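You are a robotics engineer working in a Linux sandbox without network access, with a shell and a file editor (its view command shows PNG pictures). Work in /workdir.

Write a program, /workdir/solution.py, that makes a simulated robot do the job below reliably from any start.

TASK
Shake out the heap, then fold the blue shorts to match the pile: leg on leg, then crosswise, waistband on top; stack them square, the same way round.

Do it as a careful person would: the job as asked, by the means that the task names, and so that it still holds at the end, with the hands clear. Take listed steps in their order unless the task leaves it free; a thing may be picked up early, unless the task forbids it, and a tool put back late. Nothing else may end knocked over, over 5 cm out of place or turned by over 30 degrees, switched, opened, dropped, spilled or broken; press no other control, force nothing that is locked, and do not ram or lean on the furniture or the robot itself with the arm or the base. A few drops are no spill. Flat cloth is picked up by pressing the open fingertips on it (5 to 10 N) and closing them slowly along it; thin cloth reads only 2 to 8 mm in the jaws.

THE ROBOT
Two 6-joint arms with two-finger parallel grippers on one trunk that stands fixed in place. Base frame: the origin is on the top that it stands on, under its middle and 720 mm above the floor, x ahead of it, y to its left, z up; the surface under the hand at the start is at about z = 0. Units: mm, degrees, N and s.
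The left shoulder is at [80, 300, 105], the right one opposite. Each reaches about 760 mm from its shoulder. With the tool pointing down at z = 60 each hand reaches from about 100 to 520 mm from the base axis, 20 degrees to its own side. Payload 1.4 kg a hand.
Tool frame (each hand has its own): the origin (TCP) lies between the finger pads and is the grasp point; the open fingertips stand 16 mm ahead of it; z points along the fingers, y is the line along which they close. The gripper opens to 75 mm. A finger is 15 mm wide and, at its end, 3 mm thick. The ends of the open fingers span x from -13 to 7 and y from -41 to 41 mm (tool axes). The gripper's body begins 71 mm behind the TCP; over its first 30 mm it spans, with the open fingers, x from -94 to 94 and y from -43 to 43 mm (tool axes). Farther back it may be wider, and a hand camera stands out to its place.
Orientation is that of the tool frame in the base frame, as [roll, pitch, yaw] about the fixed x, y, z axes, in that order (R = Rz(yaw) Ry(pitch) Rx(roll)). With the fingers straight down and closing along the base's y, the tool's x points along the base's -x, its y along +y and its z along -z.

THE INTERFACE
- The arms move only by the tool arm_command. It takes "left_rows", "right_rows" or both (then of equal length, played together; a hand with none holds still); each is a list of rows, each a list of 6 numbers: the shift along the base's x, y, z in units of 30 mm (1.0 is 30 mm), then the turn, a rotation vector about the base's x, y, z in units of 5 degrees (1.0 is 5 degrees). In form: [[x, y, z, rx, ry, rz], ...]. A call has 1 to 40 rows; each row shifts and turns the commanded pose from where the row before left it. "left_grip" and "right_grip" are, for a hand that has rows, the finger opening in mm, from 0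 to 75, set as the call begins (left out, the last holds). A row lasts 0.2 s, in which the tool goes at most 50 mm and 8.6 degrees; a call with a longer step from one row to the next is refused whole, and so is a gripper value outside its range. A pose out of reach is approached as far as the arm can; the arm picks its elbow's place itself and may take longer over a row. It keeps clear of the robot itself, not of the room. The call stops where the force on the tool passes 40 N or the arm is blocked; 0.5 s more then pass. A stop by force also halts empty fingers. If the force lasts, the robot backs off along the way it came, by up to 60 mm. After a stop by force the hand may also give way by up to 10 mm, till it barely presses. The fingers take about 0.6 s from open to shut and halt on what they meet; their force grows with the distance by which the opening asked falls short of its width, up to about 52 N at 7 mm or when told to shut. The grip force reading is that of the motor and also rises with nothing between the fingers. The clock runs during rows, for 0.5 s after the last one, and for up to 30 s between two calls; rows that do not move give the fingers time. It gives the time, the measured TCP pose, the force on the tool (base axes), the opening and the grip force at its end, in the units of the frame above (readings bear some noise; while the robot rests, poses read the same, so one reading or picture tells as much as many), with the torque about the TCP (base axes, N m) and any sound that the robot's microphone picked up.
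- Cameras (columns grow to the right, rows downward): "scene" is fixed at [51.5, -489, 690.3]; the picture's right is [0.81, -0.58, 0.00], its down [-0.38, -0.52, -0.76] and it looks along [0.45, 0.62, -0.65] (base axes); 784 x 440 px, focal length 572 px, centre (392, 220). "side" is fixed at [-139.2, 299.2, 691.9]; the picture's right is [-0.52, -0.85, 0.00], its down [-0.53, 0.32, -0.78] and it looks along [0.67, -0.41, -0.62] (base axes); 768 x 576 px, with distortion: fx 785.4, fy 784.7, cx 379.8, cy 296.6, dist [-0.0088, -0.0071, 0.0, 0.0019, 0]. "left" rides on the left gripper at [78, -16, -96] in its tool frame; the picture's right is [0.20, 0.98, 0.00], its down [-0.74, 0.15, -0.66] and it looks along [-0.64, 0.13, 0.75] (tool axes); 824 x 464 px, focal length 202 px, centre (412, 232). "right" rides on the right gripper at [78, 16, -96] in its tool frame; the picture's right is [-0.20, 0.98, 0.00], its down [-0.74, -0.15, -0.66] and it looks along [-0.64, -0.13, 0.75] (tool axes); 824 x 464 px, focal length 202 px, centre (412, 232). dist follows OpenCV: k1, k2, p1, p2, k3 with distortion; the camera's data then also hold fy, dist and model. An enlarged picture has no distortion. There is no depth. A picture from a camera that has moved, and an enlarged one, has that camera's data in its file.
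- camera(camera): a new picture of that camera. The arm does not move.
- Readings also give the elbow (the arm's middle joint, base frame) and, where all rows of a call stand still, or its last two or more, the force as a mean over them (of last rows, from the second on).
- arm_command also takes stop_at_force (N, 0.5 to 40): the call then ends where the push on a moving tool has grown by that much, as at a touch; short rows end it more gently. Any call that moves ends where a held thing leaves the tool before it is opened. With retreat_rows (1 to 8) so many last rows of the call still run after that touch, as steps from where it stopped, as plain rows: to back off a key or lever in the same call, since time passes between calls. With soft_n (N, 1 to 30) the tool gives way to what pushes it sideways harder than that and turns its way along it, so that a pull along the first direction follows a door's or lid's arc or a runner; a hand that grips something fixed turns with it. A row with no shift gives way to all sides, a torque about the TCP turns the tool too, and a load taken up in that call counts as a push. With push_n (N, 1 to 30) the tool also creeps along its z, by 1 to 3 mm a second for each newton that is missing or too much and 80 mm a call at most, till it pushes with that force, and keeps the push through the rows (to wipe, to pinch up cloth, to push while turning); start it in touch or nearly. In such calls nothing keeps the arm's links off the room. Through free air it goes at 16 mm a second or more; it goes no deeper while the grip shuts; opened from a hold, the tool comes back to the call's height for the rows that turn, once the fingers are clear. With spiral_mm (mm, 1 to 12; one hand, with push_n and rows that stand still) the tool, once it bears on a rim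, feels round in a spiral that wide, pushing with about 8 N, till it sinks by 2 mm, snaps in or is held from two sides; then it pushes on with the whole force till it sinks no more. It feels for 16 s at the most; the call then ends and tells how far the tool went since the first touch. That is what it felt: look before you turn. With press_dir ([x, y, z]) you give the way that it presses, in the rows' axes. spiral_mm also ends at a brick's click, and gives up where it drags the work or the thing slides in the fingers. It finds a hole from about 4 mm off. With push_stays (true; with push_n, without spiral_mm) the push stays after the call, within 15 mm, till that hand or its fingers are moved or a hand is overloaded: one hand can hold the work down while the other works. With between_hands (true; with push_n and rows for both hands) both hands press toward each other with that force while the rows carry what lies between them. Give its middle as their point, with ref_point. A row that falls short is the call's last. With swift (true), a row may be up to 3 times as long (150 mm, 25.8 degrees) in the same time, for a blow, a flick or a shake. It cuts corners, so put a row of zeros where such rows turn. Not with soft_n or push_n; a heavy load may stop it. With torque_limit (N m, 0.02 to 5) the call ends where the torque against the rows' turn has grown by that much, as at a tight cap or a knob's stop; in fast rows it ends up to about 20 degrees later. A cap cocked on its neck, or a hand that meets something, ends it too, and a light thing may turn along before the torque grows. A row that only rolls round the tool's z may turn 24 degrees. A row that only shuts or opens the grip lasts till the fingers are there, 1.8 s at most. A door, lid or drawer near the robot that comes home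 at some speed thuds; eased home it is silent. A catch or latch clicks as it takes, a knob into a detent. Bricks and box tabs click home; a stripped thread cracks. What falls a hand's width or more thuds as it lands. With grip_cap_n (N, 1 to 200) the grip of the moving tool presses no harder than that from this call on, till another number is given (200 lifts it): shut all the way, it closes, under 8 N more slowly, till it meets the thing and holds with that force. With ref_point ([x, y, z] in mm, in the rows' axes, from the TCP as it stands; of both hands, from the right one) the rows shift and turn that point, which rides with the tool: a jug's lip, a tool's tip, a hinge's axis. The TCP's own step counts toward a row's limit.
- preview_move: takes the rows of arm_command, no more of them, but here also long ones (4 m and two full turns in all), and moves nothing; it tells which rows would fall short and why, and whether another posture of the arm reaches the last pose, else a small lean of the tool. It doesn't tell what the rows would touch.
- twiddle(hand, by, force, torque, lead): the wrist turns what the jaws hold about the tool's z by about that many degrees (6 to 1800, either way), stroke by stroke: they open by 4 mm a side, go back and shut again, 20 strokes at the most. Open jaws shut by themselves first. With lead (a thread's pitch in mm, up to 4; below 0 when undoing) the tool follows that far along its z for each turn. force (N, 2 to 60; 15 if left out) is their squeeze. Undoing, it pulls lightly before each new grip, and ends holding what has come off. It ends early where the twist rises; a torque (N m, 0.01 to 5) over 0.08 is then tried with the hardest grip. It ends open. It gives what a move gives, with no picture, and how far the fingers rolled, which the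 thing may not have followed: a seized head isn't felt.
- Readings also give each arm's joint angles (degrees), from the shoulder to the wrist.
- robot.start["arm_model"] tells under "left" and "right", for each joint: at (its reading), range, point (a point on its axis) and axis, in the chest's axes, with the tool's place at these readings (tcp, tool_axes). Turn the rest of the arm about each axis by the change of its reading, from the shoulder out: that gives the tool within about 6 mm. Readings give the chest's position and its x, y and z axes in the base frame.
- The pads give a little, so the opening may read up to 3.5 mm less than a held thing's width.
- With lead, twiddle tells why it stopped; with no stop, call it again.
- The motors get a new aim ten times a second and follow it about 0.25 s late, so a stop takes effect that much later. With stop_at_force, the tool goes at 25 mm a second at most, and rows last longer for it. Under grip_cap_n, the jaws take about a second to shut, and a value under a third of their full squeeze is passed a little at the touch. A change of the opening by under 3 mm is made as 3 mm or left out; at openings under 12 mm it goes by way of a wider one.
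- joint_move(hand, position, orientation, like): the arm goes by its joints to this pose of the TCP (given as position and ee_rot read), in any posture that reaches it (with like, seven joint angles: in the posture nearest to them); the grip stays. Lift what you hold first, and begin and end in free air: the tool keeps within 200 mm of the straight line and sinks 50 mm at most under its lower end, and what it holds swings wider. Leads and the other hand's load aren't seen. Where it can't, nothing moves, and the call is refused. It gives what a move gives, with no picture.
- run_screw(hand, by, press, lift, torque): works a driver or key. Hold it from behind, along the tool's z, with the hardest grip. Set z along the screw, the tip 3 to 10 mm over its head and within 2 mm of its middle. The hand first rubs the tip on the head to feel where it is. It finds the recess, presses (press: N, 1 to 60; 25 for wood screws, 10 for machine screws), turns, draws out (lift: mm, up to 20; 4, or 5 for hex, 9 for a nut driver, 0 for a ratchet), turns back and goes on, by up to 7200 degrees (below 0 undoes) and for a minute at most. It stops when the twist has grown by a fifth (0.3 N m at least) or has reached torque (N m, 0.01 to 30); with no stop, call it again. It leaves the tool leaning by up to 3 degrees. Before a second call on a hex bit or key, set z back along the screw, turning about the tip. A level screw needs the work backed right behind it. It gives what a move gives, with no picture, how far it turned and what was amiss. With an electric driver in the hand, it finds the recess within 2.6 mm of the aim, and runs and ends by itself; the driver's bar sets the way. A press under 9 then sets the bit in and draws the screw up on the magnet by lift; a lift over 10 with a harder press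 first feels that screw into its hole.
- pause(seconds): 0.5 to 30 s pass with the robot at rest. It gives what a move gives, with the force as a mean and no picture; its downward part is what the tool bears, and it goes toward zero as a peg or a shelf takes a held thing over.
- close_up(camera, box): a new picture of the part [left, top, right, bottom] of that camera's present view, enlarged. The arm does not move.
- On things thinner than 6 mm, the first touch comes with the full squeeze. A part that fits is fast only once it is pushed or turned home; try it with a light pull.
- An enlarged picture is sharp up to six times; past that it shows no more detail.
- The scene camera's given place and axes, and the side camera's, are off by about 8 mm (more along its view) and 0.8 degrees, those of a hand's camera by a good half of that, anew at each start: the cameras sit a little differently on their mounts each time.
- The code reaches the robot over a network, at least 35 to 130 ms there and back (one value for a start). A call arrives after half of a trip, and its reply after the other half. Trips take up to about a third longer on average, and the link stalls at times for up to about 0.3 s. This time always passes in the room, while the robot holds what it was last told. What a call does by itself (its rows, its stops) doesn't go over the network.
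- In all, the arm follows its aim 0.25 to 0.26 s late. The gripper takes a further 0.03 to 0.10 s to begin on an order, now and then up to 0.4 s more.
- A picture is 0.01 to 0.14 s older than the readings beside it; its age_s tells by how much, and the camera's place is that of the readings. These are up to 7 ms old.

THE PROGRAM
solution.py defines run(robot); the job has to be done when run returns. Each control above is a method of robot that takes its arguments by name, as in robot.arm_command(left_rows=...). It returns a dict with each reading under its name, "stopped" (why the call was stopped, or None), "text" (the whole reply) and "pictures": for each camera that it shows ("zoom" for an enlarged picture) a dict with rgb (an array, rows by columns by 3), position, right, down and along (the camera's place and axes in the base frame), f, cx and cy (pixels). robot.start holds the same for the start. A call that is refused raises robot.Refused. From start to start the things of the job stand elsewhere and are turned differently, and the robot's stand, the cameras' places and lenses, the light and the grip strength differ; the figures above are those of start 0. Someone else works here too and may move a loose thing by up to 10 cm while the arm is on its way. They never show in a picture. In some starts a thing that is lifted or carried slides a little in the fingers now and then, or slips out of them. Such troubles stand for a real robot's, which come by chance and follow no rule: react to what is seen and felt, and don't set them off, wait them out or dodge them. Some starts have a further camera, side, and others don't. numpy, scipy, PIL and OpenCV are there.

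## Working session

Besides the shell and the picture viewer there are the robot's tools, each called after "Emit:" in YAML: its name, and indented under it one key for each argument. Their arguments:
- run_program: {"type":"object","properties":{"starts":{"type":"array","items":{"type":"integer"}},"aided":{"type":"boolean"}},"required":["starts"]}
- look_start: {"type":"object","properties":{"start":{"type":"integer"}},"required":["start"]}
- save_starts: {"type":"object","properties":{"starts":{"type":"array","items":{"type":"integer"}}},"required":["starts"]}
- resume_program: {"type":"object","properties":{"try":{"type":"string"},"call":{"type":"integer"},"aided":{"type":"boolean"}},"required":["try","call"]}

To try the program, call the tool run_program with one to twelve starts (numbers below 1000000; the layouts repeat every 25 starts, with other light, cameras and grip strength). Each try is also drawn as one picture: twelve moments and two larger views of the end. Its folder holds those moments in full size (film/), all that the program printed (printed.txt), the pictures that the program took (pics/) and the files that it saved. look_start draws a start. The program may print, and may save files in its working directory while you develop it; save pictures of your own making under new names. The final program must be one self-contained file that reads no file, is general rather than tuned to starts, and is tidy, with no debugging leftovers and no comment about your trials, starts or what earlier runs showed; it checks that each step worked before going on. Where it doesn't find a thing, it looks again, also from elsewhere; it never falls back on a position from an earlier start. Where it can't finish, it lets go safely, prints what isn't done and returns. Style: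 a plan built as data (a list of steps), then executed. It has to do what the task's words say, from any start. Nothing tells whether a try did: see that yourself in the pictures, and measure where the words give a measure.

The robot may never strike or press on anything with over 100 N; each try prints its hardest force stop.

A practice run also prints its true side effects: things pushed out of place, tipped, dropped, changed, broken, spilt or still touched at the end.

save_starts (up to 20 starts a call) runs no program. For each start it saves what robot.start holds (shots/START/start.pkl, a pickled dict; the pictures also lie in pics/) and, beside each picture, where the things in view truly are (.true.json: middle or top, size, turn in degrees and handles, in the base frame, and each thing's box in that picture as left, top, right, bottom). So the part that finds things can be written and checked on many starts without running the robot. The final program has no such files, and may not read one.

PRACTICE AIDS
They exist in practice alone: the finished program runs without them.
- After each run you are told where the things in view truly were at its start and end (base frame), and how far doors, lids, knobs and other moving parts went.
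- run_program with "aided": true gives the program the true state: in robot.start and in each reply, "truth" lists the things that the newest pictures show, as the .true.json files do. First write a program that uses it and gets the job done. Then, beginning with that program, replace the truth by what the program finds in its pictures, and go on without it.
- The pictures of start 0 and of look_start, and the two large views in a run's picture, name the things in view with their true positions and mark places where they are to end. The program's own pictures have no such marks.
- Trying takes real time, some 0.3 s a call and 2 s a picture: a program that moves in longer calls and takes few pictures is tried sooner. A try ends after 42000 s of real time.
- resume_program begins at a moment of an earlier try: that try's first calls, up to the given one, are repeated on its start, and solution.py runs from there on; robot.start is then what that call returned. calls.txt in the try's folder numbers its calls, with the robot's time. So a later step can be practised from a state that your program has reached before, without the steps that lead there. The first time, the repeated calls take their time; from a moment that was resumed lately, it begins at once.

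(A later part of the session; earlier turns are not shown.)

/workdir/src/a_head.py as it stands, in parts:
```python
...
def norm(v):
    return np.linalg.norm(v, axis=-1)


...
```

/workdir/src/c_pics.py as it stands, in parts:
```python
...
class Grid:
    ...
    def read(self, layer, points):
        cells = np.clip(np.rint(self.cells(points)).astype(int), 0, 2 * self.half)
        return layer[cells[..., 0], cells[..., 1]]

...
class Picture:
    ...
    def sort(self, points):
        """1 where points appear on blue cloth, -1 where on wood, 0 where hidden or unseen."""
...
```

View /workdir/view/a.jpg

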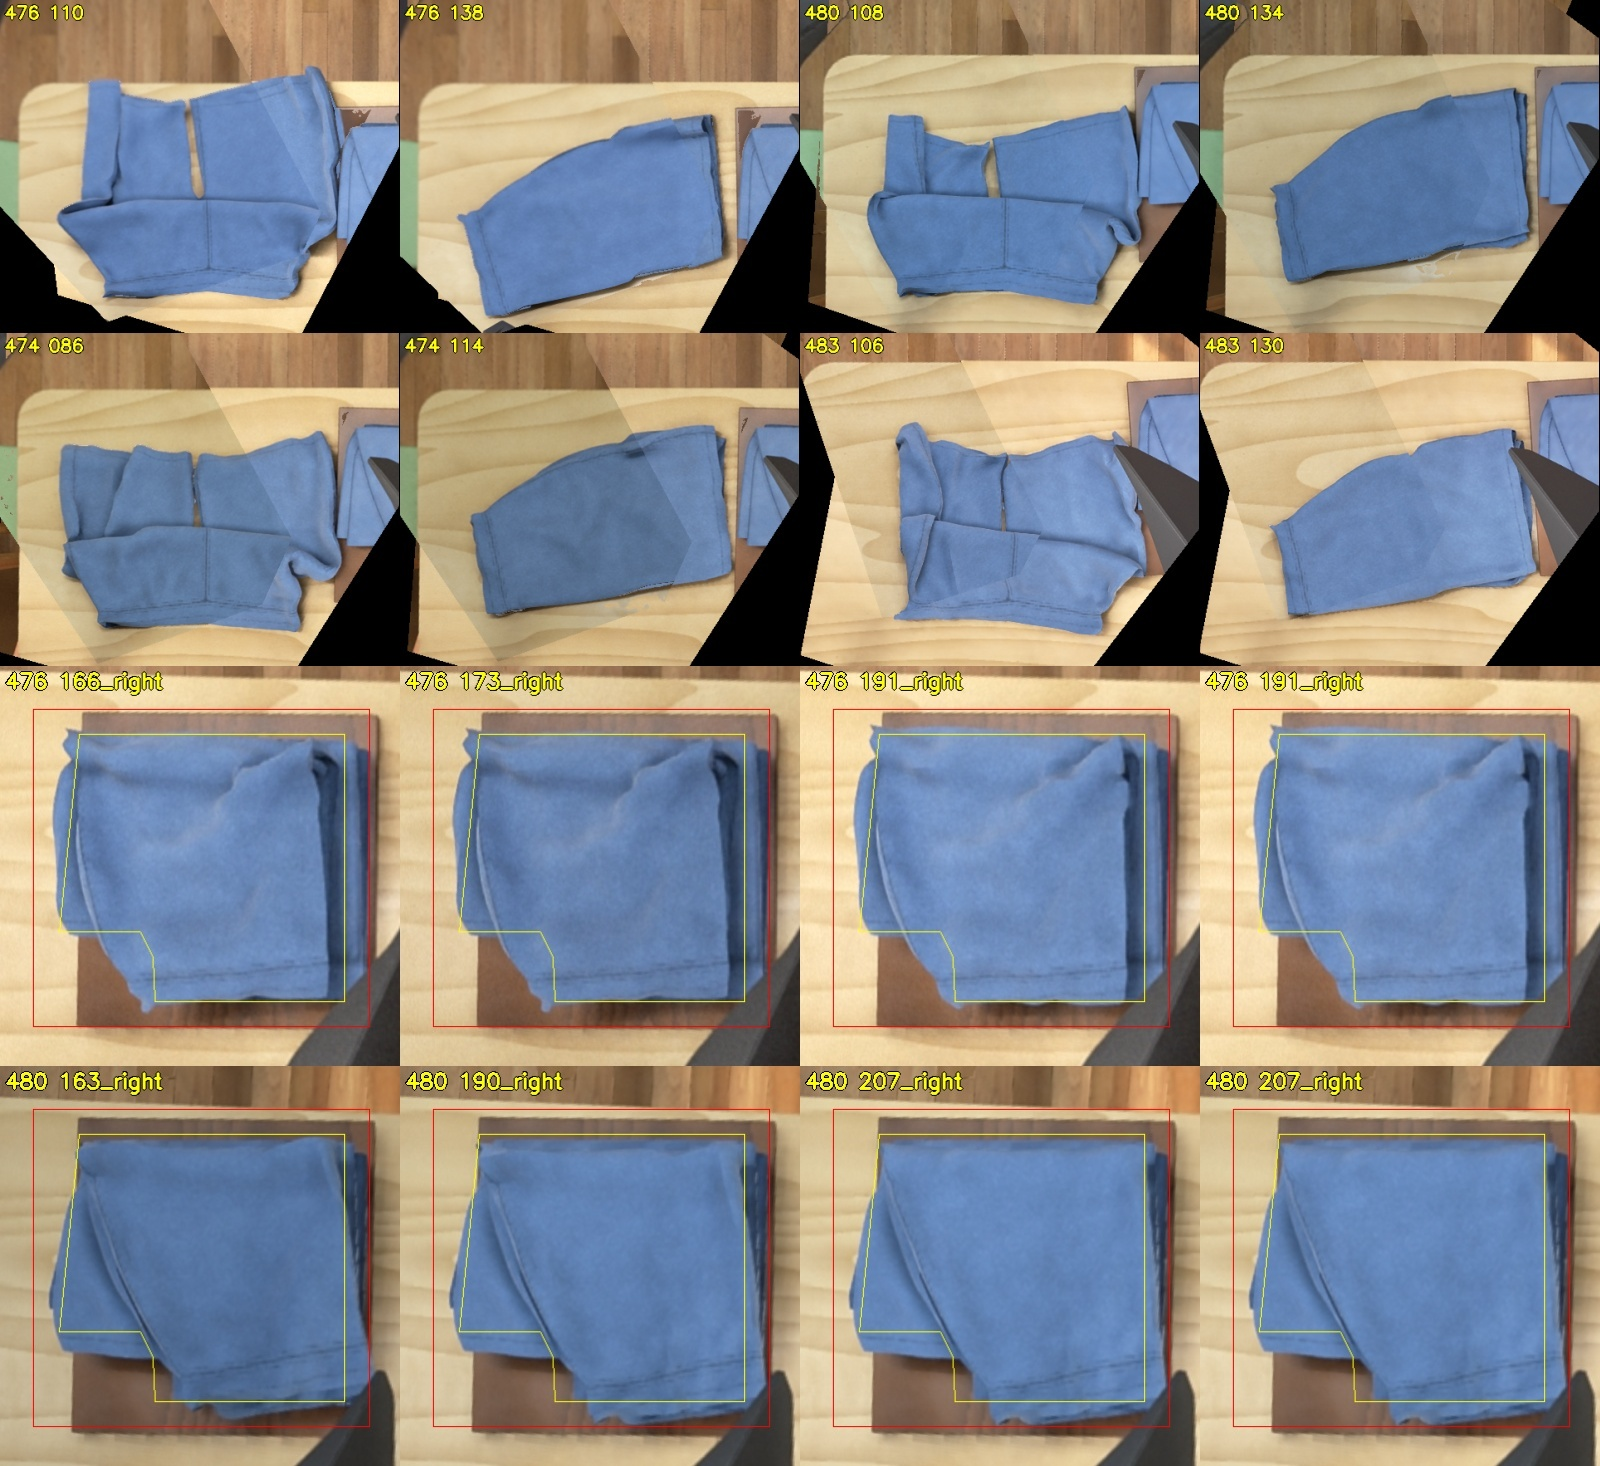

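```bash
cd /workdir; python3 - <<'E'
import glob,re,numpy as np
np.set_printoptions(suppress=True,precision=1,linewidth=200)
num=lambda l:[float(x) for x in re.findall(r'-?\d+\.?\d*',l)]
R=[]
for d in sorted(glob.glob('runs/04[37]_*')+glob.glob('runs/05[56]_*')):
    T=open(d+'/log.txt').read().split('\n'); g=lambda k:[num(l) for l in T if l.startswith(k)]
    if not g('end [[') or not g('edges'): continue
    e=g('end [[')[-1]; q=np.reshape(e[15:23],(4,2)); c=q.mean(0)
    s=[np.linalg.norm(q[i]-q[i-1]) for i in (0,1)]; v=q[0]-q[-1]; a=(np.degrees(np.arctan2(v[1],v[0]))+45)%90-45
    if abs(v[0])<abs(v[1]): s=s[::-1]
    x=np.sort(q[:,0]); y=np.sort(q[:,1])
    r=[x[:2].mean()+3,x[2:].mean()-275,y[:2].mean()+13.5,y[2:].mean()-303.5,s[0]-278,s[1]-317,a,*g('edges')[-1]]
    R.append(r); print(d[5:],np.round(r).astype(int),'over',g('over'),'set' if g('set') else '')
R=np.array(R); print('near far right left dlen dwid angle | seen near right far left'); print(np.median(R,0)); print(R.std(0))
E
```

```text
043_start375 [ 32 -24   9 -20 -73 -49  -6 -20 -15  -5  13] over [[0.9305872340425532]] 
043_start376 [  0 -30  20 -64  -8 -39   4 -20  -1  -5   3] over [[0.9253016085790885]] 
043_start377 [ 38 -19  14 -23 -83 -61  -2  -8  -9  -3   7] over [[0.9228277179102442]] 
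043_start378 [ 42  -6   8 -32 -59 -15 -10  -8 -13   9  11] over [[0.9221244268933436]] 
043_start379 [ 33  -7  24 -48 -62 -44 -14 -22  -3  19  21] over [[0.9010919290746986]] 
043_start380 [ 30 -34   0 -28 -91 -39   3 -14 -19  -5  -1] over [[0.9158020353366261]] 
043_start394 [ 38 -16   6 -24 -75   5 -10 -22  -9   1  21] over [[0.9265965338188684]] 
043_start395 [ 38 -14   9 -36 -83 -69  -6 -16  -7   1   9] over [[0.9324417482421067]] 
043_start398 [ 34 -20  12 -28 -81 -11  -8 -24  -9  -3  13] over [[0.9133500417710944]] 
043_start399 [ 50  -2  12 -24 -93 -78  -2 -18 -25   3  15] over [[0.915829018174434]] 
047_start427 [ 60  -8  16 -18 -89   5 -14 -16  -3   7  15] over [[0.9251191987102528], [1.0]] 
047_start435 [  2  -4  16 -96  47 -61  -5 -14 -17   9  21] over [[0.9325285548184119], [17.0]] 
047_start436 [ 40   8  26 -33 -47 -90  -1   0  -3  15   7] over [[0.9255562277340862], [5.0]] 
047_start437 [ 37  -6  22 -20 -58 -57  -8 -12  19 -37   7] over [[0.9335402897389679], [11.0]] 
047_start439 [ 49 -10  12 -23 -95   5 -12 -12  -5   5  11] over [[0.9108559851426642], [5.0]] 
047_start440 [ 38 -10  22 -27 -65 -26  -9  -4  -5   3   9] over [[0.9267111853088481], [3.0]] 
047_start441 [ 56 -10  12 -24 -82 -63  -7 -12  -5   5  15] over [[0.9211599918406201], [5.0]] 
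047_start442 [ 30   2  14 -28 -55 -63  -2 -10 -11   9   9] over [[0.9138448206905746], [13.0]] 
047_start443 [ 50  -6  10 -36 -70 -57  -6  -4  -5  11   9] over [[0.9312240246681861], [3.0]] 
047_start444 [ 49  -2   3 -37 -78  -3 -11  -6 -13  15  11] over [[0.911638364990939], [11.0]] 
047_start445 [ 34  -6  20 -26 -64 -23  -7 -10  -1   5   9] over [[0.9113577110769436], [-3.0]] 
047_start446 [ 23 -24  20 -30 -52 -51   0  -8   1 -11  27] over [[0.9374132222578233], [-1.0]] 
055_start389 [ 16 -42  10 -26 -82 -17   0 -14 -17 -11   7] over [[5.0]] 
056_start446 [ 44  -8  23 -26 -75 -55  -5  -4  -3  -1  27] over [[5.0]] 
near far right left dlen dwid angle | seen near right far left
[ 38.5  -9.   13.  -27.5 -73.9 -46.6  -5.9 -12.   -6.    3.   11. ]
[14.4 11.4  6.8 16.4 29.8 27.1  4.9  6.4  8.5 11.1  6.8]
```

```bash
cd /workdir; ls; wc -l solution.py; cmp solution.py old/solution_057.py && echo same; ls src; ls -d */ | head -50
```

```text
V.txt
dev
old
pics
runs
shots
solution.py
src
start0
view
1539 solution.py
same
a_head.py
b_arms.py
c_pics.py
d_cal.py
e_eyes.py
f_shapes.py
g_hands.py
h_job.py
dev/
old/
pics/
runs/
shots/
src/
start0/
view/
```

```bash
cd /workdir; cat src/h_job.py
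```

```text
# ---------------------------------------------------------------------------- the job

FOLD = 255.0        # from the waistband's edge to the crosswise fold
PILE_SEEN = np.array([-2, -6, 273, 286])  # the pile's edges as they show at the stack's height
SHORT = WAIST - 62  # with less between the hands than this, an end of the waistband is loose
# Ways, as (x, z), to lay hanging shorts down: stretched out, or with a pleat to keep the hems near.
STRETCHED = [(330, 190), (250, 70), (190, 14)]
PLEATED = [(360, 335), (275, 320), (285, 280), (380, 195), (255, 105), (180, 62), (178, 14)]


class Job:
    """The steps of the job. Each ends with a look at the shorts, to see that it worked."""

    def __init__(self, robot):
        self.arms = Arms(robot)
        self.eyes = Eyes(robot, self.arms)
        self.hands = Hands(self.arms, self.eyes)
        self.pile = self.pile_view = None  # the frame of the pile's top shorts, and a view of them
        self.desk = self.grid = None       # the frame and the cells of the place beside the pile
        self.barred = self.view = None     # the cells that the pile covers; the shorts as last seen
        self.waist_near = False            # whether they lie with their waistband toward the robot
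        self.taut = WAIST                  # their span between the hands when they last hung
        self.loose = 0                     # the hand beyond which some waistband then hung
        self.inboard = False               # whether it was meant to, so as to fall open
        self.caught = False                # whether a leg lies over that end of it
        self.join = 0.0                    # how far to the left their legs should meet
        self.leg = 165.0                   # how wide each leg has to lie
        self.fold = None                   # where their fold was held, in the pile's frame

    def find_pile(self, pictures):
        grid = Grid((250, -100), (500, 700), 3.0)
        shorts = self.view is not None and grown(filled(grid, self.view.outline), 5)
        view = View(grid, pictures, 40, shorts)
        pile, overlap = fit(view, FOLDED)
        log("pile", pile, overlap)
        if overlap < 0.8:
            raise Trouble("the pile is not in view")
        self.pile, self.pile_view = pile, view
        self.arms.planner.bumps[2:] = [(pile.place(MIDDLE), 180, 45)]

    def survey(self):
        pictures = self.eyes.survey()
        self.find_pile(pictures)
        self.desk = Frame(np.array([0, np.clip(self.pile.place(MIDDLE)[1] + 410, -40, 175)]), 0)
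        self.grid = Grid(self.desk.place([400, 0]), (340, 360), 2.0)
        self.barred = grown(filled(self.grid, self.pile.place(FOLDED)), 14)
        self.see(pictures[-2:])

    def see(self, pictures):
        line = View(self.grid, pictures, barred=self.barred).outline
        box = np.array([at(point, z) for point in line[::5] for z in (0, 40)])
        self.view = View(self.grid, [self.eyes.enlarged(p, box) for p in pictures],
                         barred=self.barred)

    def look(self):
        try:
            self.see(self.eyes.look(LOOKS[0]))
        except Trouble:
            self.see(self.eyes.look(LOOKS[1]))

    def hang(self, span, shakes):
        """Holds the shorts up, draws them taut and shakes them; gives the span that it took."""
        hands, y = self.hands, self.desk.origin[1]
        hands.carry([hands.both([330, self.arms.tips()[:, 1].mean(), 300],
                                (hands.span() + span) / 2), hands.both([400, y, 560], span)], 60)
        while hands.span() > span - 25 and span < 560:
            span += 40
            hands.carry([hands.both([400, y, 560], span)])
        hands.shake(hands.both([400, y, 560], span), shakes, (50, 0, -90))
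        self.taut = hands.span()
        log("span", round(span), round(self.taut))
        return span

    def lay(self, way, aslant=0):
        """Lays the hanging shorts along a way, moving to the right by twice aslant as they land."""
        y = self.desk.origin[1]
        self.hands.carry([
            self.hands.both([x, y + aslant * np.interp(z, (14, 190, 470), (-1, 1, 0)), z],
                            self.taut + 12) for x, z in [(620, 470), (480, 380), *way]], 45)

    def lay_end_out(self):
        """Lays the shorts down so that the waistband's loose end trails out to the side."""
        side = 1 - 2 * self.loose
        self.lay(STRETCHED, 45 * side)
        self.hands.carry([moved({self.loose: self.arms.aim(self.loose)}, [0, -60 * side, 0])])
        self.hands.release()
        self.waist_near = True
        self.look()

    def lay_down(self):
        """Lays down what a hand still holds, with the held place toward the robot."""
        hands, tips = self.hands, self.arms.tips()
        hands.held = {h: place for h, place in hands.held.items() if self.arms.width(h) > 0.8}
        if any(tips[h, 2] > 90 for h in hands.held):
            self.waist_near = False
            y = self.desk.origin[1] + sum(120 * (2 * h - 1) for h in hands.held)
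            span = hands.span() if len(hands.held) == 2 else 300
            hands.twist = {0: -130, 1: -50}
            top = hands.both([380, y, 620], span)
            hands.carry([hands.both(at(tips.mean(0), max(300, tips[0, 2])), span), top], 50)
            hands.shake(top, 2, (50, 0, -90))
            way = [(600, 500), (480, 400), *PLEATED[:4], (230, 50), (195, 14)]
            hands.carry([hands.both([x, y, z], span) for x, z in way], 45)
        hands.release()

    def let_go(self, troubles):
        """Frees the hands, as gently as it can; tells whether it could."""
        for way in (self.lay_down, self.hands.lower, self.hands.release, self.hands.release):
            try:
                way()
                return True
            except troubles as trouble:
                print(f"Could not put the shorts down: {trouble}.")
        return False

    def withdraw(self, troubles):
        try:
            self.arms.travel(LOOKS[0])
        except troubles as trouble:
            print(f"Could not take the hands away: {trouble}.")

    def look_again(self):
        if self.view is not None and not np.allclose(self.arms.q, LOOKS[0]):
            self.look()

    def make_room(self):
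        """Draws a heap that lies against the left arm's foot away from it."""
        corner, (pleat, _) = heap_holds(self.view)
        if norm(pleat - BASES[0, :2]) < 150:
            self.hands.pinch(self.view, {1: from_outside(*corner, 18, 50)}, lift=12)
            self.hands.carry([moved({1: self.arms.aim(1)}, [70, -100, 0])], 30)
            self.hands.release()
            self.look()

    def shake_out(self):
        hands = self.hands
        corner, (pleat, forth) = heap_holds(self.view)
        self.draw("heap", [corner[0], pleat])  # log
        hands.pinch(self.view, {0: from_outside(pleat, forth, 12, 38)}, lift=9)
        aside = self.arms.aim(0).point + at(40 * along(heading(forth) - 50), 0)
        hands.carry([{0: replace(self.arms.aim(0), point=aside, lean=(0, -0.4))}], 30)
        hands.pinch(self.view, {1: from_outside(*corner, 18, 50)})
        # The pleat is held double: turned like this, its loose end points away from the shorts.
        hands.twist = {0: -135, 1: np.clip(wrap(self.arms.aim(1).yaw), -60, 60) - 90}
        self.hang(290, 3)
        self.loose = 0
        self.lay_end_out()

    def toss(self):
        """Takes the shorts up by a corner, best one at the waistband, and lays them down afresh."""
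        hands, seams = self.hands, self.view.outline[waistband(self.view)]

        def rank(tip):
            return norm(seams - tip).min() if len(seams) > 15 else -norm(tip - hands.last)

        for tip, outward in sorted(self.view.corners(), key=lambda corner: rank(corner[0])):
            h = int(self.desk.local(tip)[1] < 0)
            pinches = {h: from_outside(tip, outward, 18, 50)}
            if hands.stance(pinches, 0)[0] < 60:
                hands.pinch(self.view, pinches)
                above = at(self.desk.place([380, 150 - 300 * h]), 200)
                hands.carry([{h: replace(self.arms.aim(h), point=above)}])
                self.lay_down()
                self.look()
                return

    def beside_loose_end(self, tips):
        """Where to hold the waistband so that a covered or bunched end falls open, if it is so."""
        end, other = tips[self.loose], tips[1 - self.loose]
        width, way = norm(end - other), unit(end - other)
        seams = self.view.outline[waistband(self.view)]
        if self.caught:
            return end - 130 * way
        if len(seams) > 30 and norm(seams - end).min() > 60:
            return seams[norm(seams - other - 150 * way).argmin()]
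        if width < self.taut + 5:
            return end - way * min(110, WAIST - width, width - 130)
        return None

    def spread(self):
        hands, beside = self.hands, None
        if self.waist_near:
            tips = waist_corners(self.view, self.desk)
            if self.caught or self.taut < SHORT and not self.inboard:
                beside = self.beside_loose_end(tips)
            if beside is not None:
                tips[self.loose] = beside
            ends = [(tip, -90) for tip in tips]
        else:
            ends = waistband_ends(self.view, hands.last)
        self.draw("first", [e[0] for e in ends])  # log
        hands.pinch(self.view, {
            h: Pinch(Frame(tip, way).place([8 - 16 * h, 10 + 6 * hands.misses[h]]), way, 40,
                     least=1.9) for h, (tip, way) in enumerate(ends)})
        self.inboard, self.caught = beside is not None, False
        span = self.hang(hands.span() + 70, 3)
        if self.taut < SHORT:
            if not self.inboard:
                self.loose = int(self.arms.width(1) > self.arms.width(0))
            self.lay_end_out()
            raise Trouble("the hands held only a part of the waistband")
        self.lay(STRETCHED)
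        self.peek()  # log
        self.hang(span, 2)
        self.lay(PLEATED)
        hands.release()
        self.waist_near, self.join = self.taut < WAIST + 15, 0.0
        self.look()
        if not self.waist_near:
            raise Trouble("the hands did not hold the waistband")
        lengths = leg_lengths(self.view, self.desk)
        log("lengths", np.round(lengths))
        if min(lengths) < max(262, max(lengths) - 90):
            self.loose, self.caught = int(np.argmin(lengths)), True
            raise Trouble("a leg lies over the waistband")
        log("legs", np.round(leg_widths(self.view, self.desk, self.join)))
        if min(leg_widths(self.view, self.desk, self.join)) < self.leg:
            self.leg -= 15  # a leg that keeps its turn here can still fall open in the next fold
            raise Trouble("a leg lies doubled over")

    def pair_legs(self):
        """Lays the legs' inner corners so close together that one pinch takes both."""
        for most in (25, 27, 32, 40):
            left, right = self.desk.place(inner_hem_corners(self.view, self.desk, self.join))
            log("hems", left, right)
            if abs(left - right)[0] < 20 and norm(left - right) < most:
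                return
            self.join = self.desk.local(right)[1]
            self.draw("pair", [left, right])  # log
            self.hands.pinch(self.view, {0: Pinch(left + [-16, 22], -75, 40)}, lift=20)
            self.hands.carry([moved({0: self.arms.aim(0)}, at(right - left + [0, 9], -8))])
            self.arms.settle([0], 4, 1)
            self.hands.release(30)
            self.look()
        raise Trouble("the legs do not stay side by side")

    def fold_lengthwise(self):
        hands = self.hands
        middle = waist_middle(self.view, *waist_corners(self.view, self.desk))
        left, right = self.desk.place(inner_hem_corners(self.view, self.desk, self.join))
        self.draw("MI", [middle, left, right])  # log
        hands.pinch(self.view, {
            0: Pinch(middle + [52, 0], 0, 60, 120, least=3.5),
            1: Pinch((left + right) / 2 - [24, 0], heading(left - right + [0, 60]) - 90, 75, 70,
                     least=2.85)})
        self.waist_near = False
        tips, y, span = self.arms.tips(), self.desk.origin[1] + 25, 400
        top = hands.both([390, y, 390], span)
        hands.carry([hands.both([370, tips[:, 1].mean(), 200], hands.span() + 50,
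                                heading(tips[0] - tips[1]) % 360 - 25),
                     hands.both([380, y, 330], span - 35, 120), top], 50)
        hands.shake(top, 2, (30, 0, -60))
        log("span", round(hands.span()))
        if self.arms.width(0) < 3.2:
            hands.held.pop(1)
            self.arms.wait(1, {1: 45})
            raise Trouble("a layer of the waistband slid out of the jaws")
        span = min(span, hands.span() + 12)
        # The table is known to reach as far out as the line of the pile's far side.
        depth = (FOLDED[1, 0] - self.pile.local(self.desk.origin)[0]) / along(self.pile.angle)[0]
        lane = Frame(self.desk.place([np.clip(depth - 235, 215, 250), -25]), 12)
        hands.carry([hands.both(at(lane.place([x, 0]), z), span, 102, (0.8, 0.1))
                     for x, z in [(390, 300), (390, 150), (90, 100), (0, 14)]], 45)
        hands.release(25, [(-35, -7, 8)] * 2)
        self.look()
        self.draw("half")  # log
        log("overlap", fit(self.view, HALVED, [-78])[1])
        if fit(self.view, HALVED, [-78])[1] < 0.855:
            raise Trouble("the legs do not lie on each other")

    def check_pile(self):
        if bared(self.eyes.take(1), self.pile_view, self.pile.place(MIDDLE)) > 400:
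            self.find_pile(self.eyes.look(LOOKS[2]) + self.eyes.look(LOOKS[1]))

    def take_both_legs(self, pinch):
        """Moves the left hand inward along the ridge while it has only one of the legs.

        Gives the number of pinches that this took, as each gathers some more cloth.
        """
        hands = self.hands
        for count, least in enumerate((4.5, 4.0, 3.5)):
            if count:
                spot = hands.held.pop(0)
                self.arms.wait(1, {0: 45})
                spot = spot + 22 * unit(hands.held[1] - spot)
                hands.pinch(self.view, {0: replace(pinch, point=spot, opening=45, drift=(0, 0))}, 8)
            log("thick", self.arms.width(0))
            if self.arms.width(0) >= least:
                return count
        raise Trouble("the jaws did not catch both legs")

    def fold_onto_pile(self):
        hands, pile = self.hands, self.pile
        shorts = fit(self.view, HALVED, [-78])[0]
        line = shorts.local(self.view.outline)
        waist = np.median(line[(line[:, 0] < 100) & (abs(line[:, 1] - 90) < 60), 0])
        shorts.origin = shorts.place([waist, 0])
        cloth = shorts.local(self.view.points)
        # A ridge that an earlier pinch has left goes half to each side of the fold.
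        fold = FOLD - np.clip((HALVED[:, 0].max() - cloth[:, 0].max()) / 2, 0, 25)
        across = cloth[abs(cloth[:, 0] - fold) < 10, 1]
        inner, outer, widest = across.min(), across.max(), cloth[:, 1].max()
        # A slant in the fold swings the hems outward, the more so the narrower the shorts lie.
        slant = np.clip(10 + 0.2 * (FOLDED[3, 1] - widest + inner), 6, 16)
        ends = shorts.place([[fold + slant, outer - 32], [fold - slant, inner + 38]])
        log("halved", round(shorts.angle), round(waist, 1), cloth.min(0), cloth.max(0))
        # The fingers on the waistband's side stand still, so that its layers stay together.
        pinches = {
            h: Pinch(ends[h], shorts.angle + 80, 75, roll, drift=-40 * along(shorts.angle - 10),
                     least=least, either_way=False)
            for h, (roll, least) in enumerate([(-106, 1.5), (-144, 3.5)])}
        hands.pinch(self.view, pinches, lift=8)
        gathered = 10 * self.take_both_legs(pinches[0])
        grips = shorts.local(np.array([hands.held[0], hands.held[1]]))
        length, span = grips[:, 0].mean() - 7 + gathered, norm(grips[0] - grips[1]) - 5
        side, angle = 132 + grips[:, 1].mean() - (inner + widest) / 2, 87.8
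        log("grips", grips.round().tolist(), round(span), round(hands.span()))
        log("across", round(inner), round(outer), round(slant), round(side))
        taut = span + 48  # slack between the hands would let the hems curl inward

        def over_pile(ahead, z, span=taut, lean=1.8):
            aims = hands.both(at(pile.place([ahead, side]), z), span, pile.angle + angle)
            aims[0].lean = lean * along(pile.angle + 28)
            return aims

        # Closer to its own foot than this, the right hand would twist the hanging cloth.
        first = next(s for s in range(2, 200, 5)
                     if norm(pile.place([s, grips[1, 1]]) - BASES[1, :2]) > 178)
        between = self.desk.place([300, -240])
        hands.carry([hands.both(at(ends.mean(0), 110), taut, shorts.angle + angle),
                     hands.both(at(ends.mean(0), 340), taut, shorts.angle + angle + 10),
                     hands.both(at(between, length + 123), taut, pile.angle + 70),
                     over_pile(first + 15, length + 103)], 45)
        self.peek()  # log
        log("span", round(hands.span()), self.arms.q[0].round(), (self.arms.body(self.arms.q)[1][0] @ [-95, 0, 29]).round())
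        way = [(first, length + 58), (first + 5, length - 2), (first + 75, length - 32),
               (length - 30, 105, taut, 0.3), (length, 66, span, 0)]
        hands.carry([over_pile(*stop) for stop in way], 30)
        self.arms.settle((0, 1), 3, 2)
        log("placed", first, pile.local(self.arms.tips()).round().tolist(), self.arms.tips()[:, 2].round())
        self.fold = pile.local(self.arms.tips())
        hands.release(30, [at(reach * along(pile.angle), 22) for reach in (0, 20)])
        self.view = None

    def see_stack(self):
        """A view of the stack; and how far its near, right, far and left edge have moved."""
        grid = Grid(self.pile.place(MIDDLE), 230, 2.0, self.pile.angle)
        view = View(grid, self.eyes.look(LOOKS[1]) + self.eyes.look(LOOKS[2], [1]), 50)
        cloth = self.pile.local(view.points)
        self.note(view.pictures)  # log
        return view, np.r_[cloth.min(0), cloth.max(0)] - PILE_SEEN

    def straighten_waist(self):
        """Lifts the waistband back over the pile's if its end hangs over that."""
        hands, pile, view = self.hands, self.pile, self.see_stack()[0]
        cloth = pile.local(view.points)
        over = PILE_SEEN[1] - cloth[cloth[:, 0] < 110, 1].min()
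        log("over", round(over))
        if over > 18:
            spot = pile.place([36, 90 - over])
            hands.pinch(view, {1: Pinch(spot, pile.angle, 36, least=3.0)}, 28)
            goal = pile.place(pile.local(hands.held[1]) + [-0.4 * over, over + 6])
            hands.carry([{1: replace(self.arms.aim(1), point=at(goal, z))} for z in (78, 56)], 15)
            self.arms.settle([1], 2, 2)
            log("set", pile.local(hands.held[1]).round(), pile.local(self.arms.tips()[1]).round(), self.arms.tips()[1, 2].round())
            hands.release(36)
            hands.pat(goal, 50)

    def straighten_legs(self):
        """Holds the waistband down and tugs the legs' side till it just covers the pile's."""
        hands, pile, spot = self.hands, self.pile, np.array([115, 245])
        waist, reach = pile.place([30, 90]), unit(pile.place(spot) - BASES[0, :2])
        for _ in range(2):
            view, off = self.see_stack()
            lack = 16 - off[3]
            log("lack", round(lack))
            if not 10.5 < lack < 45:
                return
            hands.pinch(view, {0: Pinch(pile.place(spot), heading(reach), 36, lean=0.5 * reach),
                               1: Pinch(waist, heading(waist - BASES[1, :2]), 30, least=0)}, 18)
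            log("took", (pile.local(hands.held[0]) - spot).round())
            spot = pile.local(hands.held[0]) + [0, 18]
            pulled = replace(self.arms.aim(0), point=at(pile.place(spot), 60), lean=0.5 * reach)
            hands.carry([{0: pulled}], 15)
            self.arms.settle([0], 2, 2)
            log("tugged", (pile.local(self.arms.tips()[0]) - spot).round(), self.arms.tips()[0, 2].round())
            hands.release(30)

    def smooth(self):
        """Pats down what is left standing up: the waistband's end, and both ends of the fold."""
        for place in ([22, self.fold[0, 1] - 65], *(self.fold + [8, 0])):
            self.hands.pat(self.pile.place(place), 50)

    def check_stack(self):
        off = self.see_stack()[1]
        log("edges", off.round())
        if abs(off).max() > 25:
            raise Trouble(f"an edge of the shorts lies {abs(off).max():.0f} mm from the pile's")


# ---------------------------------------------------------------------------- the plan

@dataclass
class Step:
    name: str
    action: object
    back: int = 0   # how far to go back if it fails
    tries: int = 4
    spare: int = 1  # how many failures that leave the cloth lying may be made good on the spot
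    remedy: object = None  # what to do first once it has failed thrice without taking the cloth up


PLAN = [
    Step("find the pile and the heap", Job.survey, tries=3),
    Step("make room round the heap", Job.make_room, back=-1),
    Step("shake out the heap", Job.shake_out, back=-1),
    Step("spread the shorts by their waistband", Job.spread, tries=10, remedy=Job.toss),
    Step("lay the legs side by side", Job.pair_legs, back=1, tries=3),
    Step("fold leg on leg", Job.fold_lengthwise, back=2, spare=0),
    Step("see where the pile is", Job.check_pile, tries=2),
    Step("fold crosswise onto the pile", Job.fold_onto_pile, back=4, tries=3),
    Step("lay the waistband on the pile's", Job.straighten_waist, back=-1),
    Step("lay the legs' side on the pile's", Job.straighten_legs, back=-1),
    Step("smooth the shorts", Job.smooth, back=-1),
    Step("have the stack square", Job.check_stack, tries=1),
]
TIME_LIMIT = 1000  # s


def run(robot):
    # An outline that lacks the part that is sought in it gives a ValueError or an IndexError.
    carry_out(Job(robot), PLAN, (Trouble, robot.Refused, ValueError, IndexError))


def carry_out(job, plan, troubles):
    index, failed, stuck, failures = 0, False, 0, [0] * len(plan)
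    while index < len(plan):
        step, lifts = plan[index], job.hands.lifts
        try:
            if failed:
                job.look_again()
            if stuck >= 3 and step.remedy:
                step.remedy(job)
            step.action(job)
            index, failed, stuck = index + 1, False, 0
        except troubles as trouble:
            print(f"Could not {step.name}: {trouble}.")
            log("TROUBLE", step.name, trouble)
            failed, failures[index] = True, failures[index] + 1
            spent = failures[index] >= step.tries or job.arms.reading["time_s"] > TIME_LIMIT
            free = job.let_go(troubles)
            if spent or not free:
                if free:
                    job.withdraw(troubles)
                print("Not done: " + "; ".join(step.name for step in plan[index:]) + ".")
                return
            stuck = 0 if job.hands.lifts > lifts else stuck + 1
            if not stuck or failures[index] > step.spare:
                index -= step.back
    print("The shorts lie folded on the pile.")
```

```bash
cd /workdir; ls runs | tail -30; cat dev/um.py; cat dev/uz.py; cat dev/ue.py
```

```text
053_start22
054_start13
054_start22
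055_start389
056_start446
057_start460
057_start461
057_start462
057_start463
057_start464
057_start465
057_start466
057_start467
057_start468
057_start469
057_start470
057_start471
060_start469
061_start472
061_start473
061_start474
061_start475
061_start476
061_start477
061_start478
061_start479
061_start480
061_start481
061_start482
061_start483
# um.py RUN [starts] : measures the end of unaided tries against the pile as their own survey saw it
import os; os.environ['OMP_NUM_THREADS']='1'; os.environ['OPENBLAS_NUM_THREADS']='1'
import sys,glob,json; sys.path.insert(0,'/workdir/dev')
from data import *; from sheet import sheet
from scipy.optimize import least_squares
class U:
    def __init__(s,run,start):
        s.d=f'/workdir/runs/{run}_start{start}'; st=pickle.load(open(f'/workdir/shots/{start}/start.pkl','rb')); s.start=start
        s.home=(np.delete(np.array([st[n+'_joint angles'] for n in HANDS]),2,axis=1)-ZEROS)*SENSES
        s.mount=[Picture(st['pictures'][n],h,s.home,s.home).mount for h,n in enumerate(HANDS)]
        s.F=sorted((f for f in glob.glob(s.d+'/pics/*.png') if int(f.split('/')[-1].split('_')[0])>0),key=lambda f:int(f.split('/')[-1].split('_')[0]))
        s.H=[f for f in s.F if 'zoom' not in f]; z=s.F.index(next(f for f in s.F if 'zoom' in f)); ref=s.F[z-6:z]
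        P=[s.raw(f) for f in ref]; seats=np.pad([mount_error(P[h::2]) for h in (0,1)],[(0,0),(6,3)]); rng=np.random.default_rng(0)
        for a in range(6):
            s.E=seats+rng.normal(0,0.6*LASTING,(2,12))*(a>0); s.marks=[Landmarks(p.corrected(s.E[p.h].copy())) for p in P]; s.E+=true_up(s.marks,lasting=LASTING)
            if np.mean([p.agreement for p in P])>0.57: break
        s.P=P; s.pile=fit(View(Grid((250,-100),(500,700),3.),P,40),FOLDED)[0]
    def data(s,f): d=json.load(open(f[:-3]+'json')); d['rgb']=cv2.imread(f)[...,::-1]; return d
    def raw(s,f):
        d=s.data(f); h=int('right' in f.split('/')[-1]); A=np.array([d['right'],d['down'],d['along']]).T; m=s.mount[h]
        def r(x): t,a,_=skeleton(np.array([x,x])); return np.r_[t[h]+a[h]@m[0]-d['position'],200*(a[h]@m[1]-A).ravel()]
        x=min((least_squares(r,L[h]) for L in LOOKS),key=lambda o:o.cost+1e-3*abs(o.x).sum()).x
        q=min(LOOKS,key=lambda L:abs(L[h]-x).max()).copy(); q[h]=x; return Picture(d,h,q,s.home)
    def pic(s,f): p=s.raw(f); p.corrected(s.E[p.h].copy()); true_up([Landmarks(p)],s.marks,coarsest=7); return p
def top(u,p,t,z=52):
    g=Grid(u.pile.place(MIDDLE),200,1.,u.pile.angle); im=show(g,p.sample(g.raised(z))[0]); poly(im,g,u.pile.place(FOLDED)); poly(im,g,u.pile.place([[-25,-25],[293,-25],[293,312],[-25,312]]),(0,0,255)); return label(im,t)
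def f(a):
    u=U(*a); P=[u.pic(f) for f in u.H[-3:]]
    try: c=u.pile.local(View(Grid(u.pile.place(MIDDLE),230,2.,u.pile.angle),P,50).points); e=np.r_[c.min(0),c.max(0)].round()
    except Trouble: e=np.zeros(4)
    return top(u,P[-1],str(a[1])),f'{a[1]} near,right,far,left {e} size {e[2:]-e[:2]} pile {u.pile.place(MIDDLE).round()}'
if __name__=='__main__':
    from multiprocessing import Pool
    run=sys.argv[1]; S=[int(s) for s in sys.argv[2:]] or sorted(int(d.split('start')[1]) for d in glob.glob(f'runs/{run}_*'))
    with Pool(2) as p: O=p.map(f,[(run,s) for s in S],1)
    print(*[o[1] for o in O],sep='\n'); sheet([o[0] for o in O],4,401)
# uz.py RUN cols width starts : calibrated top views of every look (both cameras merged) of unaided tries
import sys; sys.path.insert(0,'/workdir/dev')
from um import *
run,cols,w=sys.argv[1:4]; ims=[]
for a in sys.argv[4:]:
    s,_,last=a.partition(':'); u=U(run,int(s)); Z=[i for i,f in enumerate(u.F) if 'zoom' in f][::2]
    for i in Z[-int(last or 99):]:
        P=[]
        for k in (0,1):
            p=u.pic(u.F[i-2+k]); z=Picture(u.data(u.F[i+k]),p.h,p.q,p.home); z.place,z.axes,z.wood_blue=p.place,p.axes,p.wood_blue; P.append(z)
        g=Grid((400,np.clip(u.pile.place(MIDDLE)[1]+410,-40,175)),(300,360),1.5); A=[p.sample(g.raised(3)) for p in P]
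        wt=np.array([ok*(1+(p.sort(g.raised(3))!=0))/(300+norm(g.points-p.place[:2])) for p,(c,ok) in zip(P,A)])
        ims.append(label(show(g,np.choose(wt.argmax(0)[...,None],[c for c,ok in A])*(wt.max(0)>0)[...,None]),s+' '+u.F[i].split('/')[-1][:3]))
sheet(ims,int(cols),int(w))
# ue.py RUN starts : the three last hand pictures and the last film frame, close
import sys; sys.path.insert(0,'/workdir/dev')
from um import *
run=sys.argv[1]; ims=[]
for s in map(int,sys.argv[2:]):
    u=U(run,s)
    for f in u.H[-3:]:
        p=u.pic(f); uv=p.pixels(np.array([at(q,z) for q in u.pile.place([[-30,-30],[300,-30],[300,320],[-30,320]]) for z in (10,80)]))
        lo=np.clip(uv.min(0),0,None).astype(int); hi=uv.max(0).astype(int); c=p.rgb[lo[1]:hi[1],lo[0]:hi[0],::-1].astype(np.uint8)
        k=400/max(c.shape[:2]); c=cv2.resize(c,None,fx=k,fy=k,interpolation=cv2.INTER_CUBIC)[:400,:400]; ims.append(label(np.pad(c,((0,400-c.shape[0]),(0,400-c.shape[1]),(0,0))),f'{s} '+f.split('/')[-1][:-4]))
    im=cv2.imread(sorted(glob.glob(u.d+'/film/*.png'))[-1]); H,W=im.shape[:2]; c=im[H//8:H*7//8,W//2-H//8:W//2+H*5//8]; ims.append(label(cv2.resize(c,(400,400),interpolation=cv2.INTER_CUBIC),f'{s} film'))
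sheet(ims,4,400)
```

Emit:
save_starts:
  starts: [484,485,486,487,488,489,490,491,492,493,494,495]

```text
shots/484: start.pkl, pics/000_scene.true.json, pics/000_right.true.json, pics/000_left.true.json, pics/000_side.true.json
shots/485: start.pkl, pics/000_scene.true.json, pics/000_right.true.json, pics/000_left.true.json, pics/000_side.true.json
shots/486: start.pkl, pics/000_scene.true.json, pics/000_right.true.json, pics/000_left.true.json, pics/000_side.true.json
shots/487: start.pkl, pics/000_scene.true.json, pics/000_right.true.json, pics/000_left.true.json, pics/000_side.true.json
shots/488: start.pkl, pics/000_scene.true.json, pics/000_right.true.json, pics/000_left.true.json, pics/000_side.true.json
shots/489: start.pkl, pics/000_scene.true.json, pics/000_right.true.json, pics/000_left.true.json, pics/000_side.true.json
shots/490: start.pkl, pics/000_scene.true.json, pics/000_right.true.json, pics/000_left.true.json, pics/000_side.true.json
shots/491: start.pkl, pics/000_scene.true.json, pics/000_right.true.json, pics/000_left.true.json, pics/000_side.true.json
shots/492: start.pkl, pics/000_scene.true.json, pics/000_right.true.json, pics/000_left.true.json, pics/000_side.true.json
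shots/493: start.pkl, pics/000_scene.true.json, pics/000_right.true.json, pics/000_left.true.json, pics/000_side.true.json
shots/494: start.pkl, pics/000_scene.true.json, pics/000_right.true.json, pics/000_left.true.json, pics/000_side.true.json
shots/495: start.pkl, pics/000_scene.true.json, pics/000_right.true.json, pics/000_left.true.json, pics/000_side.true.json
```

```bash
cd /workdir; time python3 dev/um.py 061; for s in $(seq 472 483); do echo $s; grep -h -i -E "true|at the end|ended" runs/061_start$s/printed.txt | head -3; done 2>/dev/null | head -30; ls runs/061_start480
```

```text
472
473
474
475
476
477
478
479
480
481
482
483
calls.txt
film
film.png
pics
printed.txt
solution.pymultiprocessing.pool.RemoteTraceback: 
"""
Traceback (most recent call last):
  File "/workdir/dev/um.py", line 28, in f
    u=U(*a); P=[u.pic(f) for f in u.H[-3:]]
  File "/workdir/dev/um.py", line 8, in __init__
    s.d=f'/workdir/runs/{run}_start{start}'; st=pickle.load(open(f'/workdir/shots/{start}/start.pkl','rb')); s.start=start
                                                            ~~~~^^^^^^^^^^^^^^^^^^^^^^^^^^^^^^^^^^^^^^^^^^
FileNotFoundError: [Errno 2] No such file or directory: '/workdir/shots/472/start.pkl'
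"""

The above exception was the direct cause of the following exception:

Traceback (most recent call last):
  File "/workdir/dev/um.py", line 35, in <module>
    with Pool(2) as p: O=p.map(f,[(run,s) for s in S],1)
                         ~~~~~^^^^^^^^^^^^^^^^^^^^^^^^^^
FileNotFoundError: [Errno 2] No such file or directory: '/workdir/shots/472/start.pkl'

real	0m21.075s
user	0m34.664s
sys	0m3.861s
```

```bash
cd /workdir; cmp solution.py old/solution_057.py && echo same; diff -r src old/src_057 && echo srcsame; time python3 dev/um.py 061 473 474 475 476 477 478 479 480 481 482 483; ls shots | tail -40 | tr '\n' ' '
```

```text
same
srcsame
473 near,right,far,left [-10. -21. 266. 297.] size [276. 318.] pile [ 441. -281.]
474 near,right,far,left [-22. -21. 262. 299.] size [284. 320.] pile [ 384. -288.]
475 near,right,far,left [-12. -15. 268. 293.] size [280. 308.] pile [ 439. -295.]
476 near,right,far,left [ -6.  -1. 276. 293.] size [282. 294.] pile [ 332. -239.]
477 near,right,far,left [ -6. -21. 268. 293.] size [274. 314.] pile [ 358. -283.]
478 near,right,far,left [-10. -17. 284. 295.] size [294. 312.] pile [ 395. -304.]
479 near,right,far,left [-12. -11. 282. 301.] size [294. 312.] pile [ 433. -368.]
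480 near,right,far,left [-28. -25. 264. 297.] size [292. 322.] pile [ 405. -277.]
481 near,right,far,left [-14. -17. 274. 287.] size [288. 304.] pile [ 445. -355.]
482 near,right,far,left [ -8. -15. 270. 299.] size [278. 314.] pile [ 343. -366.]
483 near,right,far,left [-10. -11. 292. 291.] size [302. 302.] pile [ 444. -366.]
460 461 462 463 464 465 466 467 468 469 470 471 473 474 475 476 477 478 479 480 481 482 483 484 485 486 487 488 489 490 491 492 493 494 495 5 6 7 8 9 
real	0m21.493s
user	0m35.583s
sys	0m3.869s
```

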